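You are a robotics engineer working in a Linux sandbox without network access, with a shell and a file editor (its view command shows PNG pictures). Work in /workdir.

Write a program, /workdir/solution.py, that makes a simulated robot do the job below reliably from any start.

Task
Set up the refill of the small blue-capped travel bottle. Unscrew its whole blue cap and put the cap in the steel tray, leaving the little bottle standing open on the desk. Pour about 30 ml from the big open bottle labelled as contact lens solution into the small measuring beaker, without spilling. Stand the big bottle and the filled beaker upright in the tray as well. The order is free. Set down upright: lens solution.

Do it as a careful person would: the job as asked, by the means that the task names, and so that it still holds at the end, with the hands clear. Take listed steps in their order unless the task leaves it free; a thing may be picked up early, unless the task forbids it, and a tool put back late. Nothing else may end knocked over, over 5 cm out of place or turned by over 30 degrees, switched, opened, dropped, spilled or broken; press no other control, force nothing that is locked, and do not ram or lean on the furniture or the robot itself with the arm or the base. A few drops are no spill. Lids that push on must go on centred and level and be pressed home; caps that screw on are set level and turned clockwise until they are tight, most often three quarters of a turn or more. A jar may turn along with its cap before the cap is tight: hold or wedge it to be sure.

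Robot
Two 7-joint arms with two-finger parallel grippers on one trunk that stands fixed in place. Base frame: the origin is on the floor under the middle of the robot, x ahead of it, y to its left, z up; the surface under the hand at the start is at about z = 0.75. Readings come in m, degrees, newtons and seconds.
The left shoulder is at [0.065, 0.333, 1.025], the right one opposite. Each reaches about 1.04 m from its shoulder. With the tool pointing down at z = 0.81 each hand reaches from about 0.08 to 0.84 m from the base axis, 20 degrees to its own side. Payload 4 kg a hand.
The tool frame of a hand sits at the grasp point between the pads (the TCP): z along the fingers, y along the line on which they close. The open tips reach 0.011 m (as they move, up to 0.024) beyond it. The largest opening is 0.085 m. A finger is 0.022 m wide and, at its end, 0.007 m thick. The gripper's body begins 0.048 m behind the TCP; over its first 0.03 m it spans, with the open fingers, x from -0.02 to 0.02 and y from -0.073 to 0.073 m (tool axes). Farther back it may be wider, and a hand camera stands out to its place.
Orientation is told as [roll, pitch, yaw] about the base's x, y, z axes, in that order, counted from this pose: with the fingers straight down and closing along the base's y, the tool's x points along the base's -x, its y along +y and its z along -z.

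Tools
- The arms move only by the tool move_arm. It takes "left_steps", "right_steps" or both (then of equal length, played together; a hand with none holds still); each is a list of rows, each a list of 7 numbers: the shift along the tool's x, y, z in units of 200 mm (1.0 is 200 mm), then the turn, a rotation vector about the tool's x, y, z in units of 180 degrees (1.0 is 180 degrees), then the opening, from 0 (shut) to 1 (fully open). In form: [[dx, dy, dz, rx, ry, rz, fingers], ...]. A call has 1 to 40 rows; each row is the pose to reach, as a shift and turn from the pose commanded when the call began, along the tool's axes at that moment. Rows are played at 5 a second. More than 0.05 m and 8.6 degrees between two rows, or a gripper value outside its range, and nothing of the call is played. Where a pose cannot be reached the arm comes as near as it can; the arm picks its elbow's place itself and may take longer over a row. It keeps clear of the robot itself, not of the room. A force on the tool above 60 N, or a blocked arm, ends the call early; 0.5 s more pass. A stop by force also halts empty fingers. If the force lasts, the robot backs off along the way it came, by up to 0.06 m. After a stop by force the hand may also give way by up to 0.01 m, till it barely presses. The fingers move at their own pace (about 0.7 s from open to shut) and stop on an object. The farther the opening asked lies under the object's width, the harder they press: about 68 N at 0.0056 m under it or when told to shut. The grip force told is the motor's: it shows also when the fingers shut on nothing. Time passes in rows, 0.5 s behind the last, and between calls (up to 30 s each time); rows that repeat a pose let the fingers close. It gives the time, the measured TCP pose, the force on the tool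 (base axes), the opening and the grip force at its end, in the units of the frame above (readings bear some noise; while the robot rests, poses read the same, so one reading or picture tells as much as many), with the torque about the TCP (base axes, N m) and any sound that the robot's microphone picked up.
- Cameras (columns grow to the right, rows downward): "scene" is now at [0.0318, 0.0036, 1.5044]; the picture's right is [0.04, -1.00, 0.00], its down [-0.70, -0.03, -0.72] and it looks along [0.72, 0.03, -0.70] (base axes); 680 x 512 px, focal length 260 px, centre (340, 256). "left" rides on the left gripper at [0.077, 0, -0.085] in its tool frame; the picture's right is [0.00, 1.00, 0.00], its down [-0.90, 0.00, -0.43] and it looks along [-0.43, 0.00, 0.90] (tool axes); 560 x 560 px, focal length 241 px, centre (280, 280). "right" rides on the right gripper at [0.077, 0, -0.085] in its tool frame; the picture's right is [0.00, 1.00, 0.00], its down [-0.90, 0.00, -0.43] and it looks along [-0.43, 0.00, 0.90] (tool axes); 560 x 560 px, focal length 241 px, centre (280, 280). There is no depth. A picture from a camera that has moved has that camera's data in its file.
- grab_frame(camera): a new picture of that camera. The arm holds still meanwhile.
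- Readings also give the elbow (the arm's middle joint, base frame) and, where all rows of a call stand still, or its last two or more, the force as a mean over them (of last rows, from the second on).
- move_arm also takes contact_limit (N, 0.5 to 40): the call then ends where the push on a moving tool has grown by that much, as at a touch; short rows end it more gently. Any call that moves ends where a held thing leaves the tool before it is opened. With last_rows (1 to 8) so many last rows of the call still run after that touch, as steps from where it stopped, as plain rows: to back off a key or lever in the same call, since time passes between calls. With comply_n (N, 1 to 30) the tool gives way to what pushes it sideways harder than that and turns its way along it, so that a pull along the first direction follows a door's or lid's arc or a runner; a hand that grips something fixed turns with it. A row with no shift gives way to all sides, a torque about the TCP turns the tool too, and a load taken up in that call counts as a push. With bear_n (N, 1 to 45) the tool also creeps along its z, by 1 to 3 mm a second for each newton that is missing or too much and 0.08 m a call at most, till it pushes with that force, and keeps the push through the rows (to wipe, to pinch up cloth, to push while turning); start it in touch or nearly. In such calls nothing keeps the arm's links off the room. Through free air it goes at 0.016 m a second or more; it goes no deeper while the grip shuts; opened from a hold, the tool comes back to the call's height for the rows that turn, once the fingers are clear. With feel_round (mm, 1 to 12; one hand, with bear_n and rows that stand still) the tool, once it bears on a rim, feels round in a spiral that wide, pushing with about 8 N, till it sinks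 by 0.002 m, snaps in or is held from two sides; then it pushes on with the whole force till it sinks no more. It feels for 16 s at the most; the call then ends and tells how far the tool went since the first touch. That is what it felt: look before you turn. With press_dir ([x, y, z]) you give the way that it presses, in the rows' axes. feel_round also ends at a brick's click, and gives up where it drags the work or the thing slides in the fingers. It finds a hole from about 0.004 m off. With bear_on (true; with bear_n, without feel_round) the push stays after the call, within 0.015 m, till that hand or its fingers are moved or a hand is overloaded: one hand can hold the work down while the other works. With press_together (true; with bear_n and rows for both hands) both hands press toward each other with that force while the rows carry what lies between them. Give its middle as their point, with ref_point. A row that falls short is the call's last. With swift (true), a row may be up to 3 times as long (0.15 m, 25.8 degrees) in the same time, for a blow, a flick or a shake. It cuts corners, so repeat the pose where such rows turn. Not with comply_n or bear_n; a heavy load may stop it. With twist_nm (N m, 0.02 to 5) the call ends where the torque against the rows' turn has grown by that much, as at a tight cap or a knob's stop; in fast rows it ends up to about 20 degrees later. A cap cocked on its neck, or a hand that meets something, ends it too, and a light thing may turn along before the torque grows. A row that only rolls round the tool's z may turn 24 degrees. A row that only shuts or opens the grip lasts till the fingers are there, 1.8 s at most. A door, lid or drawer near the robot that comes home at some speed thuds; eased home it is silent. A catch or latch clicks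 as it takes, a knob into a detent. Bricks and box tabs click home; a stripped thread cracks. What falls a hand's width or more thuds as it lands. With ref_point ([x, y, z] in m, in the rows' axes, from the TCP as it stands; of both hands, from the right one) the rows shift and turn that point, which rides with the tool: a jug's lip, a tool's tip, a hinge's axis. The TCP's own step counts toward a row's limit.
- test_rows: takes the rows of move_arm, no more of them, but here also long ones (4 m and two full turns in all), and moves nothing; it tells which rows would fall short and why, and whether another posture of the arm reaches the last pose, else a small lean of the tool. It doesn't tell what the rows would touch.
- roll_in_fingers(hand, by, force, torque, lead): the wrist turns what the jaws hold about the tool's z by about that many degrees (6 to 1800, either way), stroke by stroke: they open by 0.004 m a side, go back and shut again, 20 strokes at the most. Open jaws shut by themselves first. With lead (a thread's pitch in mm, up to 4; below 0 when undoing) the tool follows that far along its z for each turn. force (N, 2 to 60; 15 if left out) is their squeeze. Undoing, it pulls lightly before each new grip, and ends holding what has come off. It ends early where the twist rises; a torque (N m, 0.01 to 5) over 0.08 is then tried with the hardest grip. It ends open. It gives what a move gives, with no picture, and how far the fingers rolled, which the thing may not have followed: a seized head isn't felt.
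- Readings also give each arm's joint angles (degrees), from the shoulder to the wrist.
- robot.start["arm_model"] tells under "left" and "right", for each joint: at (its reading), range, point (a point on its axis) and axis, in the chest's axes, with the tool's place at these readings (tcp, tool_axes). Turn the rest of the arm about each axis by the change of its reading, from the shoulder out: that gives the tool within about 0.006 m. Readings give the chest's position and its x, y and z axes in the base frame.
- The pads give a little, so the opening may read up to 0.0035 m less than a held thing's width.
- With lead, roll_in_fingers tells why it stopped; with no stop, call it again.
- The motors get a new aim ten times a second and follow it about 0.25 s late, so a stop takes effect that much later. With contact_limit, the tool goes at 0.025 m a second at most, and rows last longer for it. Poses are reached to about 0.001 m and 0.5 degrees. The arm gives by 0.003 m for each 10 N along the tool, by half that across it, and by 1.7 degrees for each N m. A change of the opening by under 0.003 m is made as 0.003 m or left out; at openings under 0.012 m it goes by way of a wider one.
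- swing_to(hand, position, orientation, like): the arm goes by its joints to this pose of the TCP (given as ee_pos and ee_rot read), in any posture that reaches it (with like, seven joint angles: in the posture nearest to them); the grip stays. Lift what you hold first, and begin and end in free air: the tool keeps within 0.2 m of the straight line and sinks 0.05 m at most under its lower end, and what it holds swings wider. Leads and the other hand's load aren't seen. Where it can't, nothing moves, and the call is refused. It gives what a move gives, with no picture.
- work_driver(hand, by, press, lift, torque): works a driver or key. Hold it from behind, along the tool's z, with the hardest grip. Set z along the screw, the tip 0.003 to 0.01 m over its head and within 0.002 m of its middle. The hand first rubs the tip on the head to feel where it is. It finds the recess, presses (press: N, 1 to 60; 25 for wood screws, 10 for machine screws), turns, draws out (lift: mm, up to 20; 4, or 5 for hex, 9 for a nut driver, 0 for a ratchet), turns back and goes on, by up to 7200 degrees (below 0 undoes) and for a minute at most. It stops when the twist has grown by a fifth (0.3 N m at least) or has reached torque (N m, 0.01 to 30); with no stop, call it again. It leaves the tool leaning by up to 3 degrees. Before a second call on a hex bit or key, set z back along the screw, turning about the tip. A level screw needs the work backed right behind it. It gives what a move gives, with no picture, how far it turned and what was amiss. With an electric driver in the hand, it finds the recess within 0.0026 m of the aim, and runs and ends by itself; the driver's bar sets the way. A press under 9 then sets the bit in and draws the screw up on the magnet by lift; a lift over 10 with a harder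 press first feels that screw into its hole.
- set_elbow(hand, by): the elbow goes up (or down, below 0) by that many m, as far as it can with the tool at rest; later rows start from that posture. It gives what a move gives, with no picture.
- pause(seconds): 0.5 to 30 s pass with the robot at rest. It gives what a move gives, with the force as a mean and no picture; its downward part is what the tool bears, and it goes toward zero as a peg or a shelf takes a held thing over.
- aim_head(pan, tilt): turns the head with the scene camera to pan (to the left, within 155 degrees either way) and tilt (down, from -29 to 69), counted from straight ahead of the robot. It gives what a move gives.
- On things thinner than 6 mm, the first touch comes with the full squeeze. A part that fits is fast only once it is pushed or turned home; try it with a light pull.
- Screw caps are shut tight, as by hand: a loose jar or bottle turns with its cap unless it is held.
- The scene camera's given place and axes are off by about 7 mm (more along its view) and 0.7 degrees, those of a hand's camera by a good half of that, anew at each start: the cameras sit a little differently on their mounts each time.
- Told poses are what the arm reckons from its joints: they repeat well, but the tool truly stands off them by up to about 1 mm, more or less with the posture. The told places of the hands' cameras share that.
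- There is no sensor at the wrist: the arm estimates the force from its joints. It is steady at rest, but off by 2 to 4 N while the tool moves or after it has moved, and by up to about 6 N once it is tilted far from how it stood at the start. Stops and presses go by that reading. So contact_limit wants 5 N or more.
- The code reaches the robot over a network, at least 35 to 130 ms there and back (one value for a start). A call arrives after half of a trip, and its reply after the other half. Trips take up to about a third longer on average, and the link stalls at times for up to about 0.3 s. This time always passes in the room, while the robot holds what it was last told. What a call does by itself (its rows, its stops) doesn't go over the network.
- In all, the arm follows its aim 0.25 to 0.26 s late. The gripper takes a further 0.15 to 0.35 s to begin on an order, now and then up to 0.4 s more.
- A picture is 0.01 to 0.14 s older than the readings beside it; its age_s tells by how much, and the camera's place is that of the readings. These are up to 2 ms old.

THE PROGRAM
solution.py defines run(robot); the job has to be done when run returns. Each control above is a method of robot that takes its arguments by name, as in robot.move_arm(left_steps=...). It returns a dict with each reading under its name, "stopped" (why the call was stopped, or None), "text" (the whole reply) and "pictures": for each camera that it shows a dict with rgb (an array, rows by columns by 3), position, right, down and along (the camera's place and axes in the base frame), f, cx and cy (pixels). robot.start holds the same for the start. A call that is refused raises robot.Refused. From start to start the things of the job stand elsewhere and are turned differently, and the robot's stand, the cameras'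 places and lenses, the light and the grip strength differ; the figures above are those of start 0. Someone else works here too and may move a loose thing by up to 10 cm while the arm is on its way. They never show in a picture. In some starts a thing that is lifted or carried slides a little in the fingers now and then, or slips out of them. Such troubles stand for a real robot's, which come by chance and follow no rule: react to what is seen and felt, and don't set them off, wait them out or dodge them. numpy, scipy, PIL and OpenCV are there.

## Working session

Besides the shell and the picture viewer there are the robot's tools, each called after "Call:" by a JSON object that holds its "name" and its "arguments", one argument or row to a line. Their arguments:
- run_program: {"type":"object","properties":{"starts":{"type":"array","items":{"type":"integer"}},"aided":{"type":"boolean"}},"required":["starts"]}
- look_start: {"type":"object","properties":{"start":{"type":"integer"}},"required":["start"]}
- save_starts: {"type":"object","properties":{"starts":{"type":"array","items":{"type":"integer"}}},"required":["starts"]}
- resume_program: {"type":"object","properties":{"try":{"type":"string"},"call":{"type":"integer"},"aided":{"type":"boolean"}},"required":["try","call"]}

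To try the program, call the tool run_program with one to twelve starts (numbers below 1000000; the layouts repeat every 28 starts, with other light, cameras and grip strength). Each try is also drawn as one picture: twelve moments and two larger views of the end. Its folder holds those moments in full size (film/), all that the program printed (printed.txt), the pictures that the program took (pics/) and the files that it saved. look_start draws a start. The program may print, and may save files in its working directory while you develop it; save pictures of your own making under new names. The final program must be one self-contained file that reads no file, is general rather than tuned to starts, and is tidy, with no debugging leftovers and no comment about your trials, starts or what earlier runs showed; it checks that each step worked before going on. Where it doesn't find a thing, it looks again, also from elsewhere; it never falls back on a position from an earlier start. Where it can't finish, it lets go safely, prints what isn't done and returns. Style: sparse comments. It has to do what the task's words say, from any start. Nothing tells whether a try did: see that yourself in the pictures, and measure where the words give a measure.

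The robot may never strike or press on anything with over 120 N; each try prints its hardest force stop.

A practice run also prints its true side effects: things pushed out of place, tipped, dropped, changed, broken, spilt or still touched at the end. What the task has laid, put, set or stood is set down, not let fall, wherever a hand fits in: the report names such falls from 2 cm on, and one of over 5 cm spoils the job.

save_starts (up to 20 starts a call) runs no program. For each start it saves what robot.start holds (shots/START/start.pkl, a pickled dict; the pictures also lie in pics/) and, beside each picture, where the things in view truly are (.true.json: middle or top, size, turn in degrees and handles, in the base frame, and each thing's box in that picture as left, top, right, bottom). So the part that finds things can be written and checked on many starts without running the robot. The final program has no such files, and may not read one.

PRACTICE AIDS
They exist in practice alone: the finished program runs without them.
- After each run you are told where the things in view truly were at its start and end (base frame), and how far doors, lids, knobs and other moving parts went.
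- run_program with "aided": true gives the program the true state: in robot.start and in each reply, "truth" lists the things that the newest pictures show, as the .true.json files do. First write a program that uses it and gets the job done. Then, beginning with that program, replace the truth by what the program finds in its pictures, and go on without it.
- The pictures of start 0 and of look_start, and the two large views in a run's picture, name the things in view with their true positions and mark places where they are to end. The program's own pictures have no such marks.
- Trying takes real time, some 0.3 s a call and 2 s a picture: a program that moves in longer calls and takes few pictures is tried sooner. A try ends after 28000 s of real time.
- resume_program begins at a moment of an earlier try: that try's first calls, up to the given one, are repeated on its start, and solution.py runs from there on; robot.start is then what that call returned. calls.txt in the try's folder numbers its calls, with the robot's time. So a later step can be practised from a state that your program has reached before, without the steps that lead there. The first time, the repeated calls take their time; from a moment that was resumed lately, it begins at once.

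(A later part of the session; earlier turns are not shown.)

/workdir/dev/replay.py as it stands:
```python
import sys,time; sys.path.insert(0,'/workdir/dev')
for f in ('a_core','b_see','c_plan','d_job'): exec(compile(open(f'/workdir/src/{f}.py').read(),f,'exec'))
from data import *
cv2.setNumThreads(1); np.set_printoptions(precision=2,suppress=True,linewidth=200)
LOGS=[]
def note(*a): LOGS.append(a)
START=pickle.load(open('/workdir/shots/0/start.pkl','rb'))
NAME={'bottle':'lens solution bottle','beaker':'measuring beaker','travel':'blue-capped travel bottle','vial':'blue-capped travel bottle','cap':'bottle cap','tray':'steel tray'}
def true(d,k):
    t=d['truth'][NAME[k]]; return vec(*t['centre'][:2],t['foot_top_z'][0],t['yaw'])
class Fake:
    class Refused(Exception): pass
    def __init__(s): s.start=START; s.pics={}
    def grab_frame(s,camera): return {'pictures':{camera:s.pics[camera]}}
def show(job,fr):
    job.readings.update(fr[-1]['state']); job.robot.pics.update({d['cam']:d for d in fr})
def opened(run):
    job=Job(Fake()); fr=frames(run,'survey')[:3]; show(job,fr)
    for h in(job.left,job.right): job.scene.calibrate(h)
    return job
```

```bash
cd /workdir && sed -n 1230,1602p solution.py
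```

```text
        return [(self.tray_spot(ahead, left), cost) for ahead, left, cost in (
            (-0.043, -0.05, 0.0), (-0.043, -0.09, 0.1), (-0.043, -0.01, 0.3), (0.043, 0.05, 0.2), (0.043, 0.09, 0.2),
            (0.0, 0.015, 1.0), (0.04, -0.09, 4.0), (-0.04, 0.09, 4.0))]

    def plan_loose_cap(self, extra=0.0):
        return self.plan_move("cap", "cap", [(spot, cost + extra) for spot, cost in self.cap_spots()], (55, 70, 90), 90)

    def cap_crowds(self, kind):
        return self.in_tray("cap") and np.linalg.norm(self.things["cap"].foot - self.tray_spot(*STAGE[kind])) < 0.062

    def plan_homecoming(self, home):
        if "vial" not in self.scene.seen:
            return None
        if self.things["vial"].lying:
            others = [(spot, cost + 2) for spot, cost in self.desk_spots(home)[1:]]
            return self.plan_raising("vial", [(home, 0.0)] + others)
        return self.plan_move("vial", "travel", [(home, 0.0)], (22, 32, 45), 32)

    def plan_cap_down(self):
        """From where the right hand holds the cap to a free spot of the tray, or for want of one to the desk."""
        now, routes = self.right.pose, []
        spots = self.cap_spots() + [(self.tray_spot(ahead, left) - UP * (TRAY_FLOOR - DESK), 15.0)
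                                    for ahead, left in ((0.0, -0.19), (0.14, -0.1))]
        leans, lifts = [(0, 0), (12, 90), (12, 135), (22, 90), (22, 135)], (0.0, 0.1, 0.17)
        for (goal, cost), az, (lean, about), lift in itertools.product(spots, range(-180, 180, 20), leans, lifts):
            down = goal + UP * 0.022, turn(heading(about), -lean) @ aim(az, 90)
            height = now[0][2] + lift
            poses = [now, raised(now, height), raised(down, height), down, raised(down)]
            routes.append(Route(poses, cost + lean / 8 + lift * 10, self.right.hold.balls, goal=goal))
        room = self.room(self.right, ["cap"])
        return self.right.choose(routes, [(room, 0.025, True)] * 4 + [(room, 0.04, False)])


AMOUNT, READING_TILT, FIRST_TILT, STEEPEST_TILT = 30.0, 78.0, 87.0, 112.0
# Tipped so far beyond its brim, the bottle gives about 1 ml a row, and so many more on the way there and back.
BEYOND_BRIM, ON_THE_WAY = 2.4, 3.7
# The brim recedes by a degree for so many ml.
BRIM_SHIFT = 17.0
DESK_PLACES = ((0.6, 0.15), (0.85, 0.2), (0.75, -0.2))


class Job(Planner):
    def __init__(self, robot):
        super().__init__(robot)
        self.home, self.cap_is_laid, self.poured = None, False, 0.0
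        self.tries, self.troubles = collections.Counter(), (Trouble, robot.Refused)

    def rest(self, *hands):
        for hand in hands or (self.right, self.left):
            hand.reach(REST, self.room(hand))
            if hand.opening < FULL_GAP - 0.002:
                hand.fingers(FULL_GAP)

    def views_of(self, place):
        """Closer views of a place from three sides, and that of the head."""
        views, distance = [], 0.2 if "bottle" in self.scene.seen else 0.36
        for hand, sides in ((self.left, (-30, 25)), (self.right, (15,))):
            for side in sides:
                az, routes = bearing(place - hand.chain.shoulder) + side, []
                for off, dip, more in itertools.product((0, -15, 15, -30, 30), (55, 42, 68), (0.0, 0.07, 0.15)):
                    pose = backed((vec(*place[:2], DESK), aim(az + off, dip)), distance + more)
                    routes.append(Route([raised(pose), pose], abs(off) / 30 + abs(dip - 55) / 30 + more * 12))
                route = hand.choose(routes, [(self.room(hand), FULL_GAP, False)] * 2, self.room(hand))
                if route:
                    hand.swing(route.joints[0])
                    hand.go(route.poses[1:])
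                    views.append(self.scene.view(hand.name))
                    hand.go(route.poses[:1])
            self.rest(hand)
        return views + [self.scene.view("scene")]

    def survey(self):
        """Looks over the desk from rest, then from nearer by for what is missing or may have fallen."""
        self.rest()
        views = [self.scene.view(camera) for camera in CAMERAS]
        if "cap" in self.things and not self.cap_is_laid:
            self.scene.look_for_cap_on(views)
        self.scene.survey(views)
        last_seen = [self.things[kind].foot for kind in self.scene.missing() if kind in self.things]
        for place in last_seen + [vec(x, y, DESK) for x, y in DESK_PLACES]:
            if self.scene.missing():
                self.scene.hunt(self.views_of(place))
        if not self.scene.tray:
            raise Trouble("the tray is not to be seen")
        self.scene.map_room(views)

    def take(self, route):
        """Goes in with two close looks on the way, and grips; returns the pose of the grip."""
        hand, kind = route.hand, route.kind
        opening, width = GRIPS[route.grip][2:]
        planned, grasp = self.things[kind].foot, route.poses[3]
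        hand.fingers(opening)
        hand.swing(route.joints[0])
        for back in (0.12, 0.06):
            hand.go([backed(grasp, back)])
            if not self.scene.look(kind, hand.name) or np.linalg.norm(self.things[kind].foot - planned) > 0.015:
                raise Trouble(f"the {kind} is not where it was")
            grasp = grip_pose(route.grip, self.things[kind], route.az, route.dip)
        hand.go([backed(grasp, 0.05), grasp], stride=0.005, contact_limit=8)
        self.scene.doubted.add(kind)
        hand.fingers(width - 0.007 if kind == "beaker" else 0.0)
        if abs(hand.gap - width) > 0.005:
            raise Trouble(f"the {kind} is not between the fingers")
        watched = kind in HELD_MATCHES and route.grip != "neck"
        hand.hold = Hold(gripped(route.grip, self.things[kind], route.az), grasp, opening, watched)
        self.scene.see_hold(hand)
        hand.hold.take_as_seen()
        return grasp

    def check_hold(self, hand, view=None):
        seen = self.scene.see_hold(hand, view)
        if hand.hold.has_slid():
            raise Trouble(f"the {hand.hold.thing.kind} has slid in the fingers")
        return seen

    def carry(self, hand, poses):
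        """Goes through the poses, with a look at the held thing every so often."""
        for goal in poses:
            for pose in between(hand.hold.trail[-1], goal, 0.12, 50):
                hand.go([hand.hold.corrected(pose)], stride=0.015, twist=3.5)
                hand.hold.trail.append(pose)
                self.check_hold(hand)

    def set_down(self, hand, pose):
        """Lowers the held thing till it touches and opens the fingers; returns whether it was held till then."""
        for _ in range(3):
            if not hand.move([backed(pose, up=0.008)], stride=0.005, contact_limit=8):
                hand.move([backed(pose, up=-0.01)], stride=0.002, contact_limit=8)
            if hand.pose[0][2] < pose[0][2] + 0.018 or hand.is_empty():
                break
        held = hand.holds()
        hand.fingers(hand.hold.opening)
        hand.hold = None
        return held

    def put_back(self, hand):
        """Takes the held thing back by the way it came, allowing for what it slides."""
        hold = hand.hold
        while len(hold.trail) > 1:
            if hand.misses(hold.righted(hold.trail[-1])) > 0.006:
                hand.go([hold.righted(hold.trail[-1])], stride=0.015, twist=3.5)
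                self.scene.see_hold(hand)
            hold.trail.pop()
        self.set_down(hand, hold.righted(hold.trail[0]))

    def put(self, route):
        hand, kind = route.hand, route.kind
        grasp = self.take(route)
        self.carry(hand, [raised(grasp, route.poses[4][0][2])])
        if self.scene.tray_has_moved():
            raise Trouble("the tray is not where it was")
        self.carry(hand, route.poses[5:6])
        if self.scene.tray_has_moved():
            raise Trouble("the tray is not where it was")
        held = self.set_down(hand, route.poses[6])
        self.things[kind] = route.goal
        self.cap_is_laid |= held and kind == "cap"
        hand.go(route.poses[7:8], stride=0.02)
        self.scene.look(kind, hand.name)
        hand.go(route.poses[8:])

    def cap_is_loose(self, pose):
        """Pulls lightly: a cap that is still on its thread draws the other hand along."""
        before, pulled = self.left.pose[0], backed(pose, 0.005)
        self.right.trace(pose, [backed(pose, 0.0025), pulled, pulled])
        loose = (before - self.left.pose[0]) @ pose[1][:, 2] < 0.0012
        if not loose:
            self.right.trace(pulled, [pose])
        return loose

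    def unscrew(self, foot, axes):
        """The right hand turns the cap off stroke by stroke, and ends holding it."""
        right, balls = self.right, self.left.balls()
        room = self.room(right, ["travel"], balls[np.linalg.norm(balls[:, :3] - self.left.pose[0], axis=1) > 0.14])
        route = right.choose([Route(unscrewing_poses(foot, axes))], [(room, 0.04, False)] * 5, self.room(right))
        if not route:
            raise Trouble("the right hand cannot get at the cap")
        right.fingers(0.045)
        right.swing(route.joints[0])
        right.go(route.poses[1:2])
        self.check_hold(self.left)
        foot = foot + self.left.pose[1] @ self.left.hold.offset
        first, last = unscrewing_poses(self.scene.centre_cap("right", foot, axes * [-1, 1, -1]), axes)[2:4]
        right.go([first], stride=0.005, contact_limit=8)
        rise = PITCH * STROKE / 360
        for stroke in range(1, 16):
            right.fingers(0.0)
            if abs(right.gap - 0.024) > 0.005:
                raise Trouble("the cap is not between the fingers")
            right.trace(first, between(first, backed(last, rise), 1.0, 8.0))
            if stroke > 5 and self.cap_is_loose(last):
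                stopped = right.move([backed(last, 0.06)], stride=0.003, contact_limit=7)
                if not stopped or right.is_empty():
                    return
            right.fingers(0.035)
            right.go([backed(first, rise * min(stroke, 9))], twist=8)
        raise Trouble("the cap does not come off")

    def lay_cap(self):
        right = self.right
        self.scene.tray_has_moved()
        down = self.plan_cap_down()
        if not down:
            raise Trouble("there is no room to lay the cap")
        right.hold.trail = [down.poses[3], down.poses[2]]
        right.go(down.poses[1:3] + [backed(down.poses[3], up=0.03)], stride=0.02)
        right.hold.trail.pop()
        self.cap_is_laid = self.set_down(right, down.poses[3])
        self.things["cap"] = Thing("cap", down.goal)
        right.go([backed(down.poses[3], up=0.06)], stride=0.015)
        self.scene.look("cap", "right")
        right.go(down.poses[4:])

    def uncap(self, route):
        left, right, station = self.left, self.right, route.station
        grasp = self.take(route)
        if self.home is None:
            self.home = self.things["travel"].foot
        self.carry(left, [raised(grasp, route.poses[4][0][2])] + route.poses[5:])
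        foot = left.pose[0] + left.pose[1] @ left.hold.foot
        self.unscrew(foot, station.spin @ aim(station.az, 90))
        self.scene.kinds[-1:] = ["vial", "cap"]
        self.scene.doubted.add("vial")
        self.things["vial"] = left.hold.thing = Thing("vial", self.things.pop("travel").foot)
        left.hold.watched = False
        right.hold = Hold(Thing("cap", right.pose[0] - UP * 0.022), right.pose, 0.04)
        if right.is_empty():
            raise Trouble("the cap has slipped out of the fingers")
        self.lay_cap()
        self.rest(right)
        self.put_back(left)
        left.go([backed(grasp, 0.06)], stride=0.015)
        self.scene.look("vial", "left")
        left.go([backed(grasp, 0.12), raised(backed(grasp, 0.12))])

    def read_beaker(self):
        view = self.scene.view("left", masked=False)
        self.poured = self.scene.gauge(view)
        if not self.check_hold(self.left, view):
            raise Trouble("the mouth of the bottle is not to be seen")

    def meter(self, at):
        """Tips the bottle over and back, a little farther each time, and reads the beaker in between."""
        left, tilt, brim, brims = self.left, FIRST_TILT - 1.5, STEEPEST_TILT, []
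        self.read_beaker()
        while self.poured < AMOUNT - ON_THE_WAY / 2:
            dwell = int(np.clip(AMOUNT - self.poured - ON_THE_WAY, 0, 6 * (brim < STEEPEST_TILT)))
            tilt = min(tilt + 1.5, np.mean(brims or [brim]) + self.poured / BRIM_SHIFT + BEYOND_BRIM)
            if tilt > STEEPEST_TILT:
                raise Trouble("no more comes out of the bottle")
            start = left.hold.corrected(at(READING_TILT))
            if left.misses(start) > 0.002:
                left.go([start], stride=0.005)
            eased = (1 - np.cos(np.linspace(0, np.pi, 6 + int((tilt - READING_TILT) / 3))[1:])) / 2
            shares = [*eased, *[1.0] * dwell, *(1 - eased), 0.0, 0.0]
            left.trace(start, [left.hold.corrected(at(READING_TILT + (tilt - READING_TILT) * t)) for t in shares])
            before = self.poured
            self.read_beaker()
            dose = max(self.poured - before, 0.0)
            brim = tilt - before / BRIM_SHIFT - BEYOND_BRIM * np.sqrt(dose / (dwell + ON_THE_WAY))
            brims = brims[-2:] + [brim] if dose > 1.5 else []

    def pour(self, route):
        grasp = self.take(route)
        as_seen = self.things["bottle"].foot - grasp[1] @ self.left.hold.foot, grasp[1]

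        def at(tilt):
            return self.pouring_pose(as_seen, route.toward, route.spin, tilt)

        self.carry(self.left, [raised(grasp, route.poses[4][0][2]), route.poses[5], at(45), at(65), at(READING_TILT)])
        self.meter(at)
        self.put_back(self.left)
        self.left.go([backed(grasp, 0.12), raised(backed(grasp, 0.12))], stride=0.02)

    def steps_left(self):
        """(what, the things it needs, plan, do) for all that is not done yet, in the order preferred."""
        steps, filled = [], self.poured > AMOUNT - 3
        for kind in ("travel", "beaker"):
            if kind in self.scene.seen and self.things[kind].lying:
                plan = functools.partial(self.plan_raising, kind, self.desk_spots(self.things[kind].foot))
                steps.append((f"stand the {kind} up again", [], plan, self.put))
        if "travel" in self.scene.kinds:
            steps.append(("unscrew the cap", ["travel"], self.plan_cap, self.uncap))
        else:
            if not (self.cap_is_laid and self.in_tray("cap")):
                steps.append(("put the cap in the tray", ["cap"], self.plan_loose_cap, self.put))
            if not self.scene.stands("vial") or np.linalg.norm(self.things["vial"].foot - self.home) > 0.03:
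                plan = functools.partial(self.plan_homecoming, self.home)
                steps.append(("stand the little bottle on its spot", [], plan, self.put))
        done = {"bottle": self.in_tray("bottle") if filled else self.bottle_is_staged(),
                "beaker": self.in_tray("beaker")}
        if not done["bottle"]:
            steps.append(("stand the big bottle in the tray", ["bottle"], self.plan_bottle, self.put))
        if not done["beaker"]:
            steps.append(("stand the beaker in the tray", ["beaker"], self.plan_beaker, self.put))
        if any(self.cap_crowds(kind) for kind in STAGE if not done[kind]):
            steps.append(("move the cap aside", ["cap"], functools.partial(self.plan_loose_cap, 4.0), self.put))
        if not filled:
            steps.append(("pour 30 ml", ["bottle", "beaker"], self.plan_pour, self.pour))
        return steps

    def next_step(self):
        """The first step that has plenty of room, else the one that has the most."""
        found = []
        for what, needs, plan, do in self.steps_left():
            if not all(map(self.scene.stands, needs)) or self.tries[what] >= 10 or found and do == self.pour:
                continue
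            route = plan()
            if route:
                route.cost += 1.5 * max(self.tries[what] - 1, 0)
                found.append((route, what, do))
                if route.cost < 3.2:
                    break
        if not found and self.scene.relief is not self.scene.walls:
            self.scene.relief = self.scene.walls
            return self.next_step()
        return min(found, key=lambda step: step[0].cost, default=None)

    def get_clear(self, hand):
        """Sets down on the spot what is still held, notes where to look for what was lost, and withdraws."""
        (p, R), hold = hand.pose, hand.hold
        if hold:
            kind = hold.thing.kind
            self.things[kind] = Thing(kind, (*(p + R @ hold.foot)[:2], DESK), bearing(R @ hold.axes[:, 0]))
            if hand.holds():
                self.set_down(hand, (vec(*p[:2], hold.trail[0][0][2]), R))
            hand.hold = None
        if hand.pose[0][2] < TRAVEL_HEIGHT - 0.02:
            hand.fingers(max(hand.opening, hand.gap + 0.025))
            hand.move([backed(hand.pose, 0.07)], stride=0.02)
            hand.move([raised(hand.pose)])

    def let_go(self):
        """Sets down what is held, if possible where it was taken, and brings both hands to rest."""
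        for hand in (self.right, self.left):
            for action in [self.put_back] * hand.holds() + [self.get_clear, self.rest]:
                try:
                    action(hand)
                except self.troubles as trouble:
                    print("Trouble:", trouble)

    def attempt(self, do, *arguments):
        try:
            do(*arguments)
            return True
        except self.troubles as trouble:
            print("Trouble:", trouble)
            self.let_go()
            return False

    def work(self):
        self.rest()
        self.readings.update(self.robot.aim_head(pan=0, tilt=47))
        for hand in (self.left, self.right):
            self.scene.calibrate(hand)
        while any(self.attempt(self.survey) for _ in range(3)):
            step = self.next_step()
            if not step:
                break
            route, what, do = step
            self.tries[what] += 1
            self.attempt(do, route)


def run(robot):
    job = Job(robot)
    try:
        job.work()
    except job.troubles as trouble:
        print("Stopped:", trouble)
    for what, *_ in job.steps_left():
        print("Not done:", what)
    print(f"The beaker holds about {job.poured:.0f} ml.")
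```

Call:
{"name": "run_program", "arguments": {
  "starts": [113,114,115,116,117,118,119,120,121,122,123,131]
}}

```text
start 113: the program ran to its end; ended at 430 s after 230 calls; force stops 0; side effects: none; picture: runs/026_start113/film.png
truly, at the start (base frame, m): blue-capped travel bottle middle [0.879, 0.154, 0.79], turned -80.0 degrees; steel tray top [0.52, 0.058, 0.753], turned -92.0 degrees; lens solution bottle middle [0.741, -0.214, 0.856], turned -1.0 degrees; measuring beaker middle [0.861, 0.011, 0.781], turned 39.0 degrees; steel tray middle [0.52, 0.058, 0.759], turned -90.0 degrees
truly, at the end (base frame, m): blue-capped travel bottle middle [0.878, 0.153, 0.79], turned -81.0 degrees; steel tray top [0.52, 0.058, 0.753], turned -92.0 degrees; lens solution bottle middle [0.544, -0.005, 0.86], turned 90.0 degrees; measuring beaker middle [0.502, 0.134, 0.785], turned 9.0 degrees; screw pump middle [0.684, -0.363, 0.767], turned 9.0 degrees
truly, parts that move: blue flip lid turns from 0 (shut) to 150 (open) degrees: -0 at the start, -0 to 0.4 on the way, -0 at the end; pump head slides from 0 (shut) to 13 (open) mm: -0 at the start, -0 to -0 on the way, -0 at the end; pink flip lid turns from 0 (shut) to 150 (open) degrees: -0 at the start, -0 to -0 on the way, -0 at the end
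The beaker holds about 30 ml.

start 114: the program ran to its end; ended at 437 s after 224 calls; force stops 0; side effects: none; picture: runs/026_start114/film.png
truly, at the start (base frame, m): blue-capped travel bottle middle [0.839, 0.045, 0.79], turned -80.0 degrees; steel tray top [0.48, -0.05, 0.753], turned -92.0 degrees; lens solution bottle middle [0.667, -0.009, 0.856], turned -86.0 degrees; measuring beaker middle [0.767, 0.003, 0.781], turned 61.0 degrees; steel tray middle [0.48, -0.05, 0.759], turned -90.0 degrees; screw pump middle [0.73, -0.227, 0.767], turned 172.0 degrees; pump head middle [0.749, -0.095, 0.764], slid to -0.0 (shut 0.0, open 0.013)
truly, at the end (base frame, m): blue-capped travel bottle middle [0.838, 0.045, 0.79], turned -64.0 degrees; steel tray top [0.48, -0.05, 0.753], turned -92.0 degrees; lens solution bottle middle [0.507, -0.115, 0.86], turned -89.0 degrees; measuring beaker middle [0.46, 0.018, 0.785], turned 62.0 degrees
truly, parts that move: pump head slides from 0 (shut) to 13 (open) mm: -0 at the start, -0 to -0 on the way, -0 at the end; blue flip lid turns from 0 (shut) to 150 (open) degrees: -0 at the start, -0 to 1.7 on the way, -0 at the end; pink flip lid turns from 0 (shut) to 150 (open) degrees: -0 at the start, -0 to -0 on the way, -0 at the end
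The beaker holds about 31 ml.

start 115: the program ran to its end; ended at 507 s after 268 calls; force stops 0; side effects: none; picture: runs/026_start115/film.png
truly, at the start (base frame, m): blue-capped travel bottle middle [0.879, 0.148, 0.79], turned -80.0 degrees; steel tray top [0.52, 0.052, 0.753], turned -92.0 degrees; lens solution bottle middle [0.632, -0.23, 0.856], turned 43.0 degrees; measuring beaker middle [0.812, 0.03, 0.781], turned 61.0 degrees; steel tray middle [0.52, 0.052, 0.759], turned -90.0 degrees
truly, at the end (base frame, m): blue-capped travel bottle middle [0.877, 0.147, 0.79], turned -81.0 degrees; steel tray top [0.52, 0.052, 0.753], turned -92.0 degrees; lens solution bottle middle [0.543, -0.014, 0.86], turned 90.0 degrees; measuring beaker middle [0.502, 0.129, 0.785], turned 31.0 degrees
truly, parts that move: blue flip lid turns from 0 (shut) to 150 (open) degrees: -0 at the start, -0 to 0.6 on the way, -0 at the end; pump head slides from 0 (shut) to 13 (open) mm: -0 at the start, -0 to -0 on the way, -0 at the end
Trouble: the left hand did not get there (stopped in row 8 (left hand): the held thing left the tool; the commanded pose is now the measured one)
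Trouble: the right arm was stopped: stopped (left hand): the held thing left the tool; the commanded pose is now the measured one
The beaker holds about 35 ml.

start 116: the program ran to its end; ended at 559 s after 275 calls; force stops 0; side effects: none; picture: runs/026_start116/film.png
truly, at the start (base frame, m): blue-capped travel bottle middle [0.929, 0.175, 0.79], turned -80.0 degrees; steel tray top [0.57, 0.079, 0.753], turned -92.0 degrees; lens solution bottle middle [0.671, 0.259, 0.856], turned 172.0 degrees; measuring beaker middle [0.843, 0.194, 0.781], turned 97.0 degrees; steel tray middle [0.57, 0.079, 0.759], turned -90.0 degrees
truly, at the end (base frame, m): blue-capped travel bottle middle [0.924, 0.174, 0.79], turned -91.0 degrees; steel tray top [0.57, 0.079, 0.753], turned -92.0 degrees; lens solution bottle middle [0.592, 0.013, 0.86], turned 89.0 degrees; measuring beaker middle [0.55, 0.155, 0.785], turned 96.0 degrees
truly, parts that move: blue flip lid turns from 0 (shut) to 150 (open) degrees: -0 at the start, -0 to 1.1 on the way, -0 at the end; pump head slides from 0 (shut) to 13 (open) mm: -0 at the start, -0 to -0 on the way, -0 at the end
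Trouble: the left hand did not get there (stopped in row 3 (left hand): the held thing left the tool; the commanded pose is now the measured one)
Trouble: the left hand did not get there (stopped in row 3 (left hand): the held thing left the tool; the commanded pose is now the measured one)
The beaker holds about 30 ml.

start 117: the program ran to its end; ended at 427 s after 221 calls; force stops 0; side effects: none; picture: runs/026_start117/film.png
truly, at the start (base frame, m): blue-capped travel bottle middle [0.829, -0.005, 0.79], turned -80.0 degrees; steel tray top [0.47, -0.1, 0.753], turned -92.0 degrees; lens solution bottle middle [0.79, -0.204, 0.856], turned -151.0 degrees; measuring beaker middle [0.774, -0.069, 0.781], turned 128.0 degrees; steel tray middle [0.47, -0.1, 0.759], turned -90.0 degrees
truly, at the end (base frame, m): blue-capped travel bottle middle [0.83, -0.005, 0.79], turned -81.0 degrees; steel tray top [0.47, -0.1, 0.753], turned -92.0 degrees; lens solution bottle middle [0.49, -0.166, 0.86], turned -102.0 degrees; measuring beaker middle [0.449, -0.025, 0.785], turned 97.0 degrees; blue flip lid middle [0.426, -0.147, 0.776], turned to -0.0 degrees (shut 0.0, open 150.0); bottle cap middle [0.426, -0.147, 0.764], turned -142.0 degrees
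truly, parts that move: blue flip lid turns from 0 (shut) to 150 (open) degrees: -0 at the start, -0 to -0 on the way, -0 at the end; pump head slides from 0 (shut) to 13 (open) mm: -0 at the start, -0 to -0 on the way, -0 at the end
The beaker holds about 32 ml.

start 118: the program ran to its end; ended at 518 s after 252 calls; force stops 0; side effects: travel tipped; travel was pushed out of place; picture: runs/026_start118/film.png
truly, at the start (base frame, m): blue-capped travel bottle middle [0.829, 0.116, 0.79], turned -80.0 degrees; steel tray top [0.47, 0.02, 0.753], turned -92.0 degrees; lens solution bottle middle [0.791, -0.06, 0.856], turned -59.0 degrees; measuring beaker middle [0.647, 0.324, 0.781], turned 89.0 degrees; steel tray middle [0.47, 0.02, 0.759], turned -90.0 degrees; blue flip lid middle [0.829, 0.116, 0.837], turned to -0.0 degrees (shut 0.0, open 150.0); funnel middle [0.65, 0.529, 0.781], turned -50.0 degrees; bottle cap middle [0.829, 0.116, 0.824], turned -80.0 degrees
truly, at the end (base frame, m): blue-capped travel bottle middle [0.815, 0.127, 0.764], turned -97.0 degrees; steel tray top [0.47, 0.02, 0.753], turned -92.0 degrees; lens solution bottle middle [0.492, -0.037, 0.86], turned -90.0 degrees; measuring beaker middle [0.447, 0.099, 0.785], turned 91.0 degrees
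truly, parts that move: blue flip lid turns from 0 (shut) to 150 (open) degrees: -0 at the start, -0 to 0.9 on the way, -0 at the end; pump head slides from 0 (shut) to 13 (open) mm: -0 at the start, -0 to -0 on the way, -0 at the end; pink flip lid turns from 0 (shut) to 150 (open) degrees: -0 at the start, -0 to -0 on the way, -0 at the end
Not done: stand the little bottle on its spot
The beaker holds about 32 ml.

start 119: the program ran to its end; ended at 461 s after 233 calls; force stops 0; side effects: none; picture: runs/026_start119/film.png
truly, at the start (base frame, m): blue-capped travel bottle middle [0.829, 0.128, 0.79], turned -80.0 degrees; steel tray top [0.47, 0.033, 0.753], turned -92.0 degrees; lens solution bottle middle [0.692, -0.118, 0.856], turned -71.0 degrees; measuring beaker middle [0.632, 0.179, 0.781], turned -32.0 degrees; steel tray middle [0.47, 0.033, 0.759], turned -90.0 degrees
truly, at the end (base frame, m): blue-capped travel bottle middle [0.822, 0.125, 0.79], turned -84.0 degrees; steel tray top [0.47, 0.033, 0.753], turned -92.0 degrees; lens solution bottle middle [0.487, -0.029, 0.86], turned -90.0 degrees; measuring beaker middle [0.443, 0.114, 0.785], turned -32.0 degrees
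truly, parts that move: blue flip lid turns from 0 (shut) to 150 (open) degrees: -0 at the start, -0 to 3.9 on the way, -0 at the end; pump head slides from 0 (shut) to 13 (open) mm: -0 at the start, -0 to -0 on the way, -0 at the end
The beaker holds about 32 ml.

start 120: the program ran to its end; ended at 430 s after 228 calls; force stops 0; side effects: none; picture: runs/026_start120/film.png
truly, at the start (base frame, m): blue-capped travel bottle middle [0.831, -0.005, 0.79], turned -80.0 degrees; steel tray top [0.472, -0.1, 0.753], turned -92.0 degrees; lens solution bottle middle [0.717, -0.248, 0.856], turned 131.0 degrees; measuring beaker middle [0.596, 0.127, 0.781], turned 80.0 degrees; steel tray middle [0.472, -0.1, 0.759], turned -90.0 degrees
truly, at the end (base frame, m): blue-capped travel bottle middle [0.829, -0.004, 0.79], turned -82.0 degrees; steel tray top [0.472, -0.1, 0.753], turned -92.0 degrees; lens solution bottle middle [0.492, -0.161, 0.86], turned 90.0 degrees; measuring beaker middle [0.451, -0.022, 0.785], turned 80.0 degrees; blue flip lid middle [0.432, -0.189, 0.776], turned to -0.0 degrees (shut 0.0, open 150.0); bottle cap middle [0.432, -0.189, 0.764], turned -89.0 degrees
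truly, parts that move: blue flip lid turns from 0 (shut) to 150 (open) degrees: -0 at the start, -0 to 0.3 on the way, -0 at the end; pump head slides from 0 (shut) to 13 (open) mm: -0 at the start, -0 to -0 on the way, -0 at the end; pink flip lid turns from 0 (shut) to 150 (open) degrees: -0 at the start, -0 to -0 on the way, -0 at the end
The beaker holds about 29 ml.

start 121: the program ran to its end; ended at 430 s after 228 calls; force stops 0; side effects: none; picture: runs/026_start121/film.png
truly, at the start (base frame, m): blue-capped travel bottle middle [0.829, 0.129, 0.79], turned -80.0 degrees; steel tray top [0.47, 0.033, 0.753], turned -92.0 degrees; lens solution bottle middle [0.6, -0.184, 0.856], turned -34.0 degrees; measuring beaker middle [0.556, 0.275, 0.781], turned 52.0 degrees; steel tray middle [0.47, 0.033, 0.759], turned -90.0 degrees
truly, at the end (base frame, m): blue-capped travel bottle middle [0.819, 0.132, 0.79], turned -90.0 degrees; steel tray top [0.47, 0.033, 0.753], turned -92.0 degrees; lens solution bottle middle [0.498, -0.027, 0.86], turned -92.0 degrees; measuring beaker middle [0.448, 0.112, 0.785], turned 54.0 degrees
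truly, parts that move: blue flip lid turns from 0 (shut) to 150 (open) degrees: -0 at the start, -0 to 0.3 on the way, -0 at the end; pump head slides from 0 (shut) to 13 (open) mm: -0 at the start, -0 to -0 on the way, -0 at the end; pink flip lid turns from 0 (shut) to 150 (open) degrees: -0 at the start, -0 to -0 on the way, -0 at the end
The beaker holds about 29 ml.

start 122: the program ran to its end; ended at 490 s after 249 calls; force stops 0; side effects: none; picture: runs/026_start122/film.png
truly, at the start (base frame, m): blue-capped travel bottle middle [0.929, 0.004, 0.79], turned -80.0 degrees; steel tray top [0.57, -0.092, 0.753], turned -92.0 degrees; lens solution bottle middle [0.914, -0.236, 0.856], turned 1.0 degrees; measuring beaker middle [0.538, 0.153, 0.781], turned 142.0 degrees; steel tray middle [0.57, -0.092, 0.759], turned -90.0 degrees
truly, at the end (base frame, m): blue-capped travel bottle middle [0.926, 0.004, 0.79], turned -68.0 degrees; steel tray top [0.57, -0.092, 0.753], turned -92.0 degrees; lens solution bottle middle [0.593, -0.152, 0.86], turned 96.0 degrees; measuring beaker middle [0.548, -0.018, 0.785], turned 143.0 degrees
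truly, parts that move: blue flip lid turns from 0 (shut) to 150 (open) degrees: -0 at the start, -0 to -0 on the way, -0 at the end; pump head slides from 0 (shut) to 13 (open) mm: -0 at the start, -0 to -0 on the way, -0 at the end
Trouble: the right hand did not get there (stopped in row 3 (right hand): the held thing left the tool; the commanded pose is now the measured one)
The beaker holds about 31 ml.

start 123: the program ran to its end; ended at 496 s after 268 calls; force stops 0; side effects: none; picture: runs/026_start123/film.png
truly, at the start (base frame, m): blue-capped travel bottle middle [0.879, -0.081, 0.79], turned -80.0 degrees; steel tray top [0.52, -0.177, 0.753], turned -92.0 degrees; lens solution bottle middle [0.82, -0.021, 0.856], turned 103.0 degrees; measuring beaker middle [0.792, -0.24, 0.781], turned -50.0 degrees; steel tray middle [0.52, -0.177, 0.759], turned -90.0 degrees; screw pump middle [0.745, -0.261, 0.767], turned -18.0 degrees
truly, at the end (base frame, m): blue-capped travel bottle middle [0.877, -0.08, 0.79], turned -73.0 degrees; steel tray top [0.52, -0.177, 0.753], turned -92.0 degrees; lens solution bottle middle [0.541, -0.251, 0.86], turned 89.0 degrees; measuring beaker middle [0.499, -0.103, 0.785], turned -81.0 degrees; blue flip lid middle [0.483, -0.185, 0.776], turned to -0.0 degrees (shut 0.0, open 150.0); bottle cap middle [0.483, -0.185, 0.764], turned -149.0 degrees; steel tray middle [0.52, -0.177, 0.759], turned -90.0 degrees
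truly, parts that move: blue flip lid turns from 0 (shut) to 150 (open) degrees: -0 at the start, -0 to 4.4 on the way, -0 at the end; pump head slides from 0 (shut) to 13 (open) mm: -0 at the start, -0 to -0 on the way, -0 at the end
Trouble: the bottle has slid in the fingers
The beaker holds about 29 ml.

start 131: the program ran to its end; ended at 451 s after 233 calls; force stops 0; side effects: none; picture: runs/026_start131/film.png
truly, at the start (base frame, m): blue-capped travel bottle middle [0.929, 0.056, 0.79], turned -80.0 degrees; steel tray top [0.57, -0.04, 0.753], turned -92.0 degrees; lens solution bottle middle [0.849, -0.227, 0.856], turned -14.0 degrees; measuring beaker middle [0.688, 0.266, 0.781], turned -123.0 degrees; steel tray middle [0.57, -0.04, 0.759], turned -90.0 degrees
truly, at the end (base frame, m): blue-capped travel bottle middle [0.93, 0.056, 0.79], turned -80.0 degrees; steel tray top [0.57, -0.04, 0.753], turned -92.0 degrees; lens solution bottle middle [0.596, -0.097, 0.86], turned 97.0 degrees; measuring beaker middle [0.547, 0.034, 0.785], turned -112.0 degrees
truly, parts that move: blue flip lid turns from 0 (shut) to 150 (open) degrees: -0 at the start, -0 to 2.2 on the way, -0 at the end; pump head slides from 0 (shut) to 13 (open) mm: -0 at the start, -0 to -0 on the way, -0 at the end; pink flip lid turns from 0 (shut) to 150 (open) degrees: -0 at the start, -0 to -0 on the way, -0 at the end
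The beaker holds about 29 ml.
```

```bash
cd /workdir && cat runs/026_start118/calls.txt | cut -c1-150 | sed -n 1,260p | awk '{print}' | head -270; ls runs/026_start118/pics | tr '\n' ' '; cat dev/u1.py
```

```text
1 2.9 s swing_to
2 5.2 s swing_to
3 8.2 s swing_to
4 11.0 s swing_to
5 12.3 s aim_head
6 12.3 s grab_frame
7 12.6 s grab_frame
8 13.7 s swing_to
9 13.8 s grab_frame
10 13.9 s grab_frame
11 14.0 s grab_frame
12 37.1 s move_arm
13 40.2 s swing_to
14 43.0 s swing_to
15 45.2 s move_arm
16 45.3 s grab_frame
17 46.8 s move_arm
18 46.8 s grab_frame
19 50.2 s move_arm
20 51.7 s move_arm
21 51.8 s grab_frame
22 53.4 s move_arm
23 53.4 s grab_frame
24 55.6 s move_arm
25 55.6 s grab_frame
26 57.8 s move_arm
27 57.9 s grab_frame
28 60.1 s move_arm
29 60.2 s grab_frame
30 62.4 s move_arm
31 62.5 s grab_frame
32 63.9 s move_arm
33 64.0 s grab_frame
34 65.8 s move_arm
35 69.0 s swing_to
36 72.2 s swing_to
37 75.3 s swing_to
38 76.7 s move_arm
39 76.8 s grab_frame
40 77.0 s grab_frame
41 81.9 s move_arm
42 83.5 s move_arm
43 85.7 s move_arm
44 87.0 s move_arm
45 89.2 s move_arm
46 90.8 s move_arm
47 92.9 s move_arm
48 94.3 s move_arm
49 96.4 s move_arm
50 98.0 s move_arm
51 100.2 s move_arm
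52 101.5 s move_arm
53 103.7 s move_arm
54 105.1 s move_arm
55 107.2 s move_arm
56 108.6 s move_arm
57 110.8 s move_arm
58 112.3 s move_arm
59 114.5 s move_arm
60 115.8 s move_arm
61 118.0 s move_arm
62 119.8 s move_arm
63 121.9 s move_arm
64 123.1 s move_arm
65 123.9 s move_arm
66 125.2 s move_arm
67 127.4 s move_arm
68 128.9 s move_arm
69 131.1 s move_arm
70 132.3 s move_arm
71 133.0 s move_arm
72 134.4 s move_arm
73 136.6 s move_arm
74 138.1 s move_arm
75 140.3 s move_arm
76 141.5 s move_arm
77 145.6 s move_arm
78 145.7 s grab_frame
79 157.8 s move_arm
80 159.4 s move_arm
81 160.9 s move_arm
82 162.2 s move_arm
83 163.6 s move_arm
84 163.6 s grab_frame
85 166.0 s move_arm
86 170.1 s swing_to
87 174.0 s swing_to
88 175.5 s move_arm
89 176.7 s move_arm
90 178.7 s move_arm
91 180.8 s move_arm
92 182.8 s move_arm
93 184.7 s move_arm
94 186.9 s move_arm
95 189.2 s move_arm
96 190.6 s move_arm
97 191.9 s move_arm
98 192.0 s grab_frame
99 192.2 s grab_frame
100 192.3 s grab_frame
101 195.0 s move_arm
102 198.1 s swing_to
103 201.0 s swing_to
104 202.4 s move_arm
105 202.5 s grab_frame
106 202.5 s grab_frame
107 202.6 s grab_frame
108 207.5 s swing_to
109 209.6 s swing_to
110 211.1 s move_arm
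111 211.2 s grab_frame
112 212.8 s move_arm
113 218.9 s swing_to
114 220.4 s move_arm
115 220.5 s grab_frame
116 222.1 s move_arm
117 225.7 s swing_to
118 229.2 s swing_to
119 232.1 s swing_to
120 234.8 s swing_to
121 236.3 s move_arm
122 236.4 s grab_frame
123 238.0 s move_arm
124 240.8 s swing_to
125 243.5 s swing_to
126 243.7 s grab_frame
127 275.0 s move_arm
128 277.4 s swing_to
129 279.9 s swing_to
130 280.7 s move_arm
131 281.7 s move_arm
132 281.7 s grab_frame
133 283.0 s move_arm
134 283.1 s grab_frame
135 283.4 s grab_frame
136 283.5 s grab_frame
137 287.0 s move_arm
138 288.8 s move_arm
139 289.9 s move_arm
140 290.9 s move_arm
141 291.0 s grab_frame
142 293.2 s move_arm
143 295.3 s move_arm
144 297.3 s move_arm
145 297.3 s grab_frame
146 299.8 s move_arm
147 301.5 s move_arm
148 303.1 s move_arm
149 304.5 s move_arm
150 304.5 s grab_frame
151 304.7 s grab_frame
152 304.8 s grab_frame
153 306.1 s move_arm
154 308.7 s swing_to
155 311.1 s swing_to
156 312.7 s move_arm
157 312.8 s grab_frame
158 312.9 s grab_frame
159 313.0 s grab_frame
160 344.3 s move_arm
161 347.0 s swing_to
162 349.5 s swing_to
163 351.2 s move_arm
164 351.3 s grab_frame
165 352.6 s move_arm
166 352.7 s grab_frame
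167 355.8 s move_arm
168 357.6 s move_arm
169 357.6 s grab_frame
170 359.2 s move_arm
171 359.3 s grab_frame
172 359.6 s grab_frame
173 361.8 s move_arm
174 361.9 s grab_frame
175 364.1 s move_arm
176 364.2 s grab_frame
177 366.3 s move_arm
178 366.4 s grab_frame
179 366.7 s grab_frame
180 369.1 s move_arm
181 371.0 s move_arm
182 372.4 s move_arm
183 373.8 s move_arm
184 374.7 s move_arm
185 374.8 s grab_frame
186 376.9 s move_arm
187 380.6 s swing_to
188 384.0 s swing_to
189 385.4 s move_arm
190 385.4 s grab_frame
191 385.5 s grab_frame
192 385.6 s grab_frame
193 410.6 s move_arm
194 414.1 s swing_to
195 417.6 s swing_to
196 421.1 s swing_to
197 422.7 s move_arm
198 422.8 s grab_frame
199 424.1 s move_arm
200 424.2 s grab_frame
201 427.6 s move_arm
202 429.8 s move_arm
203 429.9 s grab_frame
204 431.3 s move_arm
205 431.4 s grab_frame
206 434.1 s move_arm
207 434.2 s grab_frame
208 436.1 s move_arm
209 436.2 s grab_frame
210 439.5 s move_arm
211 439.6 s grab_frame
212 441.5 s move_arm
213 441.5 s grab_frame
214 443.1 s move_arm
215 443.2 s grab_frame
216 443.4 s grab_frame
217 447.8 s move_arm
218 447.8 s grab_frame
219 449.7 s move_arm
220 455.1 s move_arm
221 455.2 s grab_frame
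222 461.2 s move_arm
223 461.2 s grab_frame
224 462.5 s move_arm
225 468.2 s move_arm
226 468.3 s grab_frame
227 474.3 s move_arm
228 474.4 s grab_frame
229 480.8 s move_arm
230 480.8 s grab_frame
231 486.1 s move_arm
232 486.1 s grab_frame
233 487.8 s move_arm
234 487.9 s grab_frame
235 489.9 s move_arm
236 490.0 s grab_frame
237 493.4 s move_arm
238 493.4 s grab_frame
239 495.7 s move_arm
240 495.8 s grab_frame
241 497.8 s move_arm
242 497.9 s grab_frame
243 500.1 s move_arm
244 502.0 s move_arm
245 503.5 s move_arm
246 506.7 s move_arm
247 510.5 s swing_to
248 514.0 s swing_to
249 517.4 s swing_to
250 517.5 s grab_frame
251 517.6 s grab_frame
252 517.7 s grab_frame
000_left.json 000_left.png 000_right.json 000_right.png 000_scene.json 000_scene.png 008_left.json 008_left.png 009_right.json 009_right.png 011_left.json 011_left.png 012_right.json 012_right.png 013_scene.json 013_scene.png 020_left.json 020_left.png 022_left.json 022_left.png 026_left.json 026_left.png 028_left.json 028_left.png 031_left.json 031_left.png 033_left.json 033_left.png 035_left.json 035_left.png 038_left.json 038_left.png 040_left.json 040_left.png 048_left.json 048_left.png 049_right.json 049_right.png 097_scene.json 097_scene.png 104_right.json 104_right.png 121_left.json 121_left.png 122_right.json 122_right.png 123_scene.json 123_scene.png 129_left.json 129_left.png 130_right.json 130_right.png 131_scene.json 131_scene.png 135_left.json 135_left.png 140_left.json 140_left.png 148_right.json 148_right.png 152_scene.json 152_scene.png 159_left.json 159_left.png 161_left.json 161_left.png 162_right.json 162_right.png 163_scene.json 163_scene.png 168_scene.json 168_scene.png 172_scene.json 172_scene.png 177_left.json 177_left.png 178_right.json 178_right.png 179_scene.json 179_scene.png 184_left.json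 184_left.png 185_right.json 185_right.png 186_scene.json 186_scene.png 192_left.json 192_left.png 194_left.json 194_left.png 197_left.json 197_left.png 199_left.json 199_left.png 200_scene.json 200_scene.png 202_left.json 202_left.png 204_left.json 204_left.png 206_left.json 206_left.png 207_scene.json 207_scene.png 213_left.json 213_left.png 218_left.json 218_left.png 219_right.json 219_right.png 220_scene.json 220_scene.png 227_left.json 227_left.png 229_left.json 229_left.png 232_left.json 232_left.png 234_left.json 234_left.png 237_left.json 237_left.png 239_left.json 239_left.png 241_left.json 241_left.png 243_left.json 243_left.png 245_left.json 245_left.png 246_left.json 246_left.png 248_left.json 248_left.png 251_left.json 251_left.png 254_left.json 254_left.png 257_left.json 257_left.png 259_left.json 259_left.png 261_left.json 261_left.png 264_left.json 264_left.png 266_left.json 266_left.png 268_left.json 268_left.png 270_left.json 270_left.png 272_left.json 272_left.png 274_left.json 274_left.png 283_left.json 283_left.png 284_right.json 284_right.png 285_scene.json 285_scene.png exec(open('/workdir/dev/replay.py').read())
import json
def pic(run,n):
    d=json.load(open(f'/workdir/runs/{run}/pics/{n}.json')); d['rgb']=cv2.imread(f'/workdir/runs/{run}/pics/{n}.png')[...,::-1].copy(); return d
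REST_STATE=frames('019_start93','survey')[2]['state']
def at(job,run,names):
    job.readings.update(REST_STATE)
    for n in names: job.robot.pics[n.split('_')[1]]=pic(run,n)
def begin(run,cal,first):
    job=Job(Fake()); at(job,run,cal)
    for h in(job.left,job.right): job.scene.calibrate(h)
    at(job,run,first); S=job.scene; V=[S.view(c) for c in CAMERAS]; S.survey(V); S.map_room(V); return job
def desc(r):
    if r is None: return 'NONE'
    return '%s c%.1f az%.0f dip%.0f lift%.2f'%(r.hand.name[0],r.cost,r.az,r.dip,r.poses[4][0][2]-r.poses[3][0][2])
```

View /workdir/runs/026_start118/film.png

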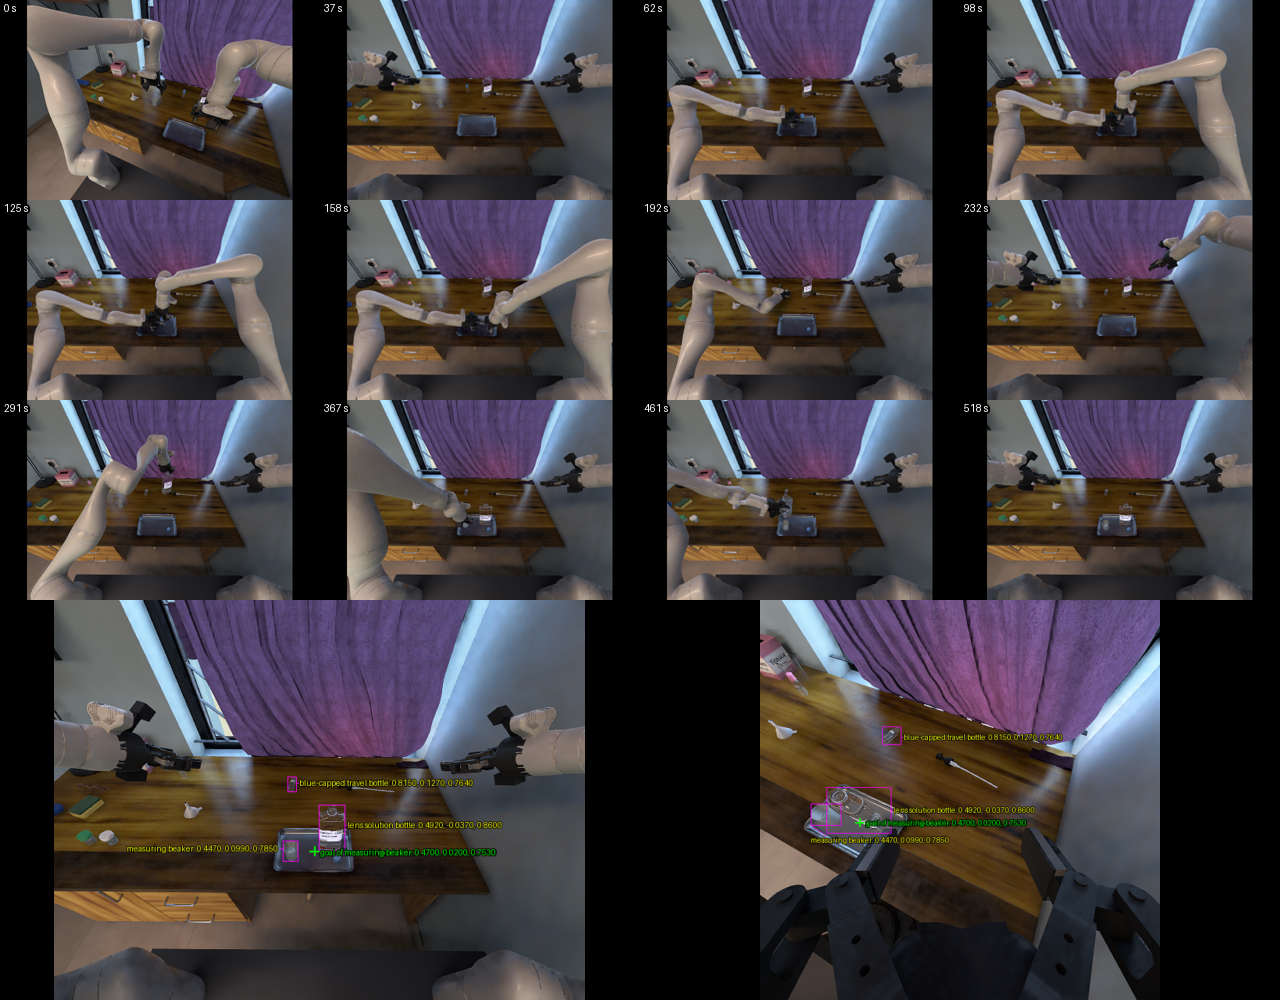

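```bash
cd /workdir && python3 -c "
import cv2,numpy as np
r='runs/026_start118/pics/'
ns=['026_left','040_left','048_left','104_right','121_left','135_left','140_left','148_right','159_left']
ims=[cv2.imread(r+n+'.png')[:560,:560] for n in ns]
for im,n in zip(ims,ns): cv2.putText(im,n,(5,20),0,0.6,(0,255,0),2)
cv2.imwrite('v/a.png',np.vstack([np.hstack(ims[i:i+3]) for i in (0,3,6)]))
"
```

```text
(no output)
```

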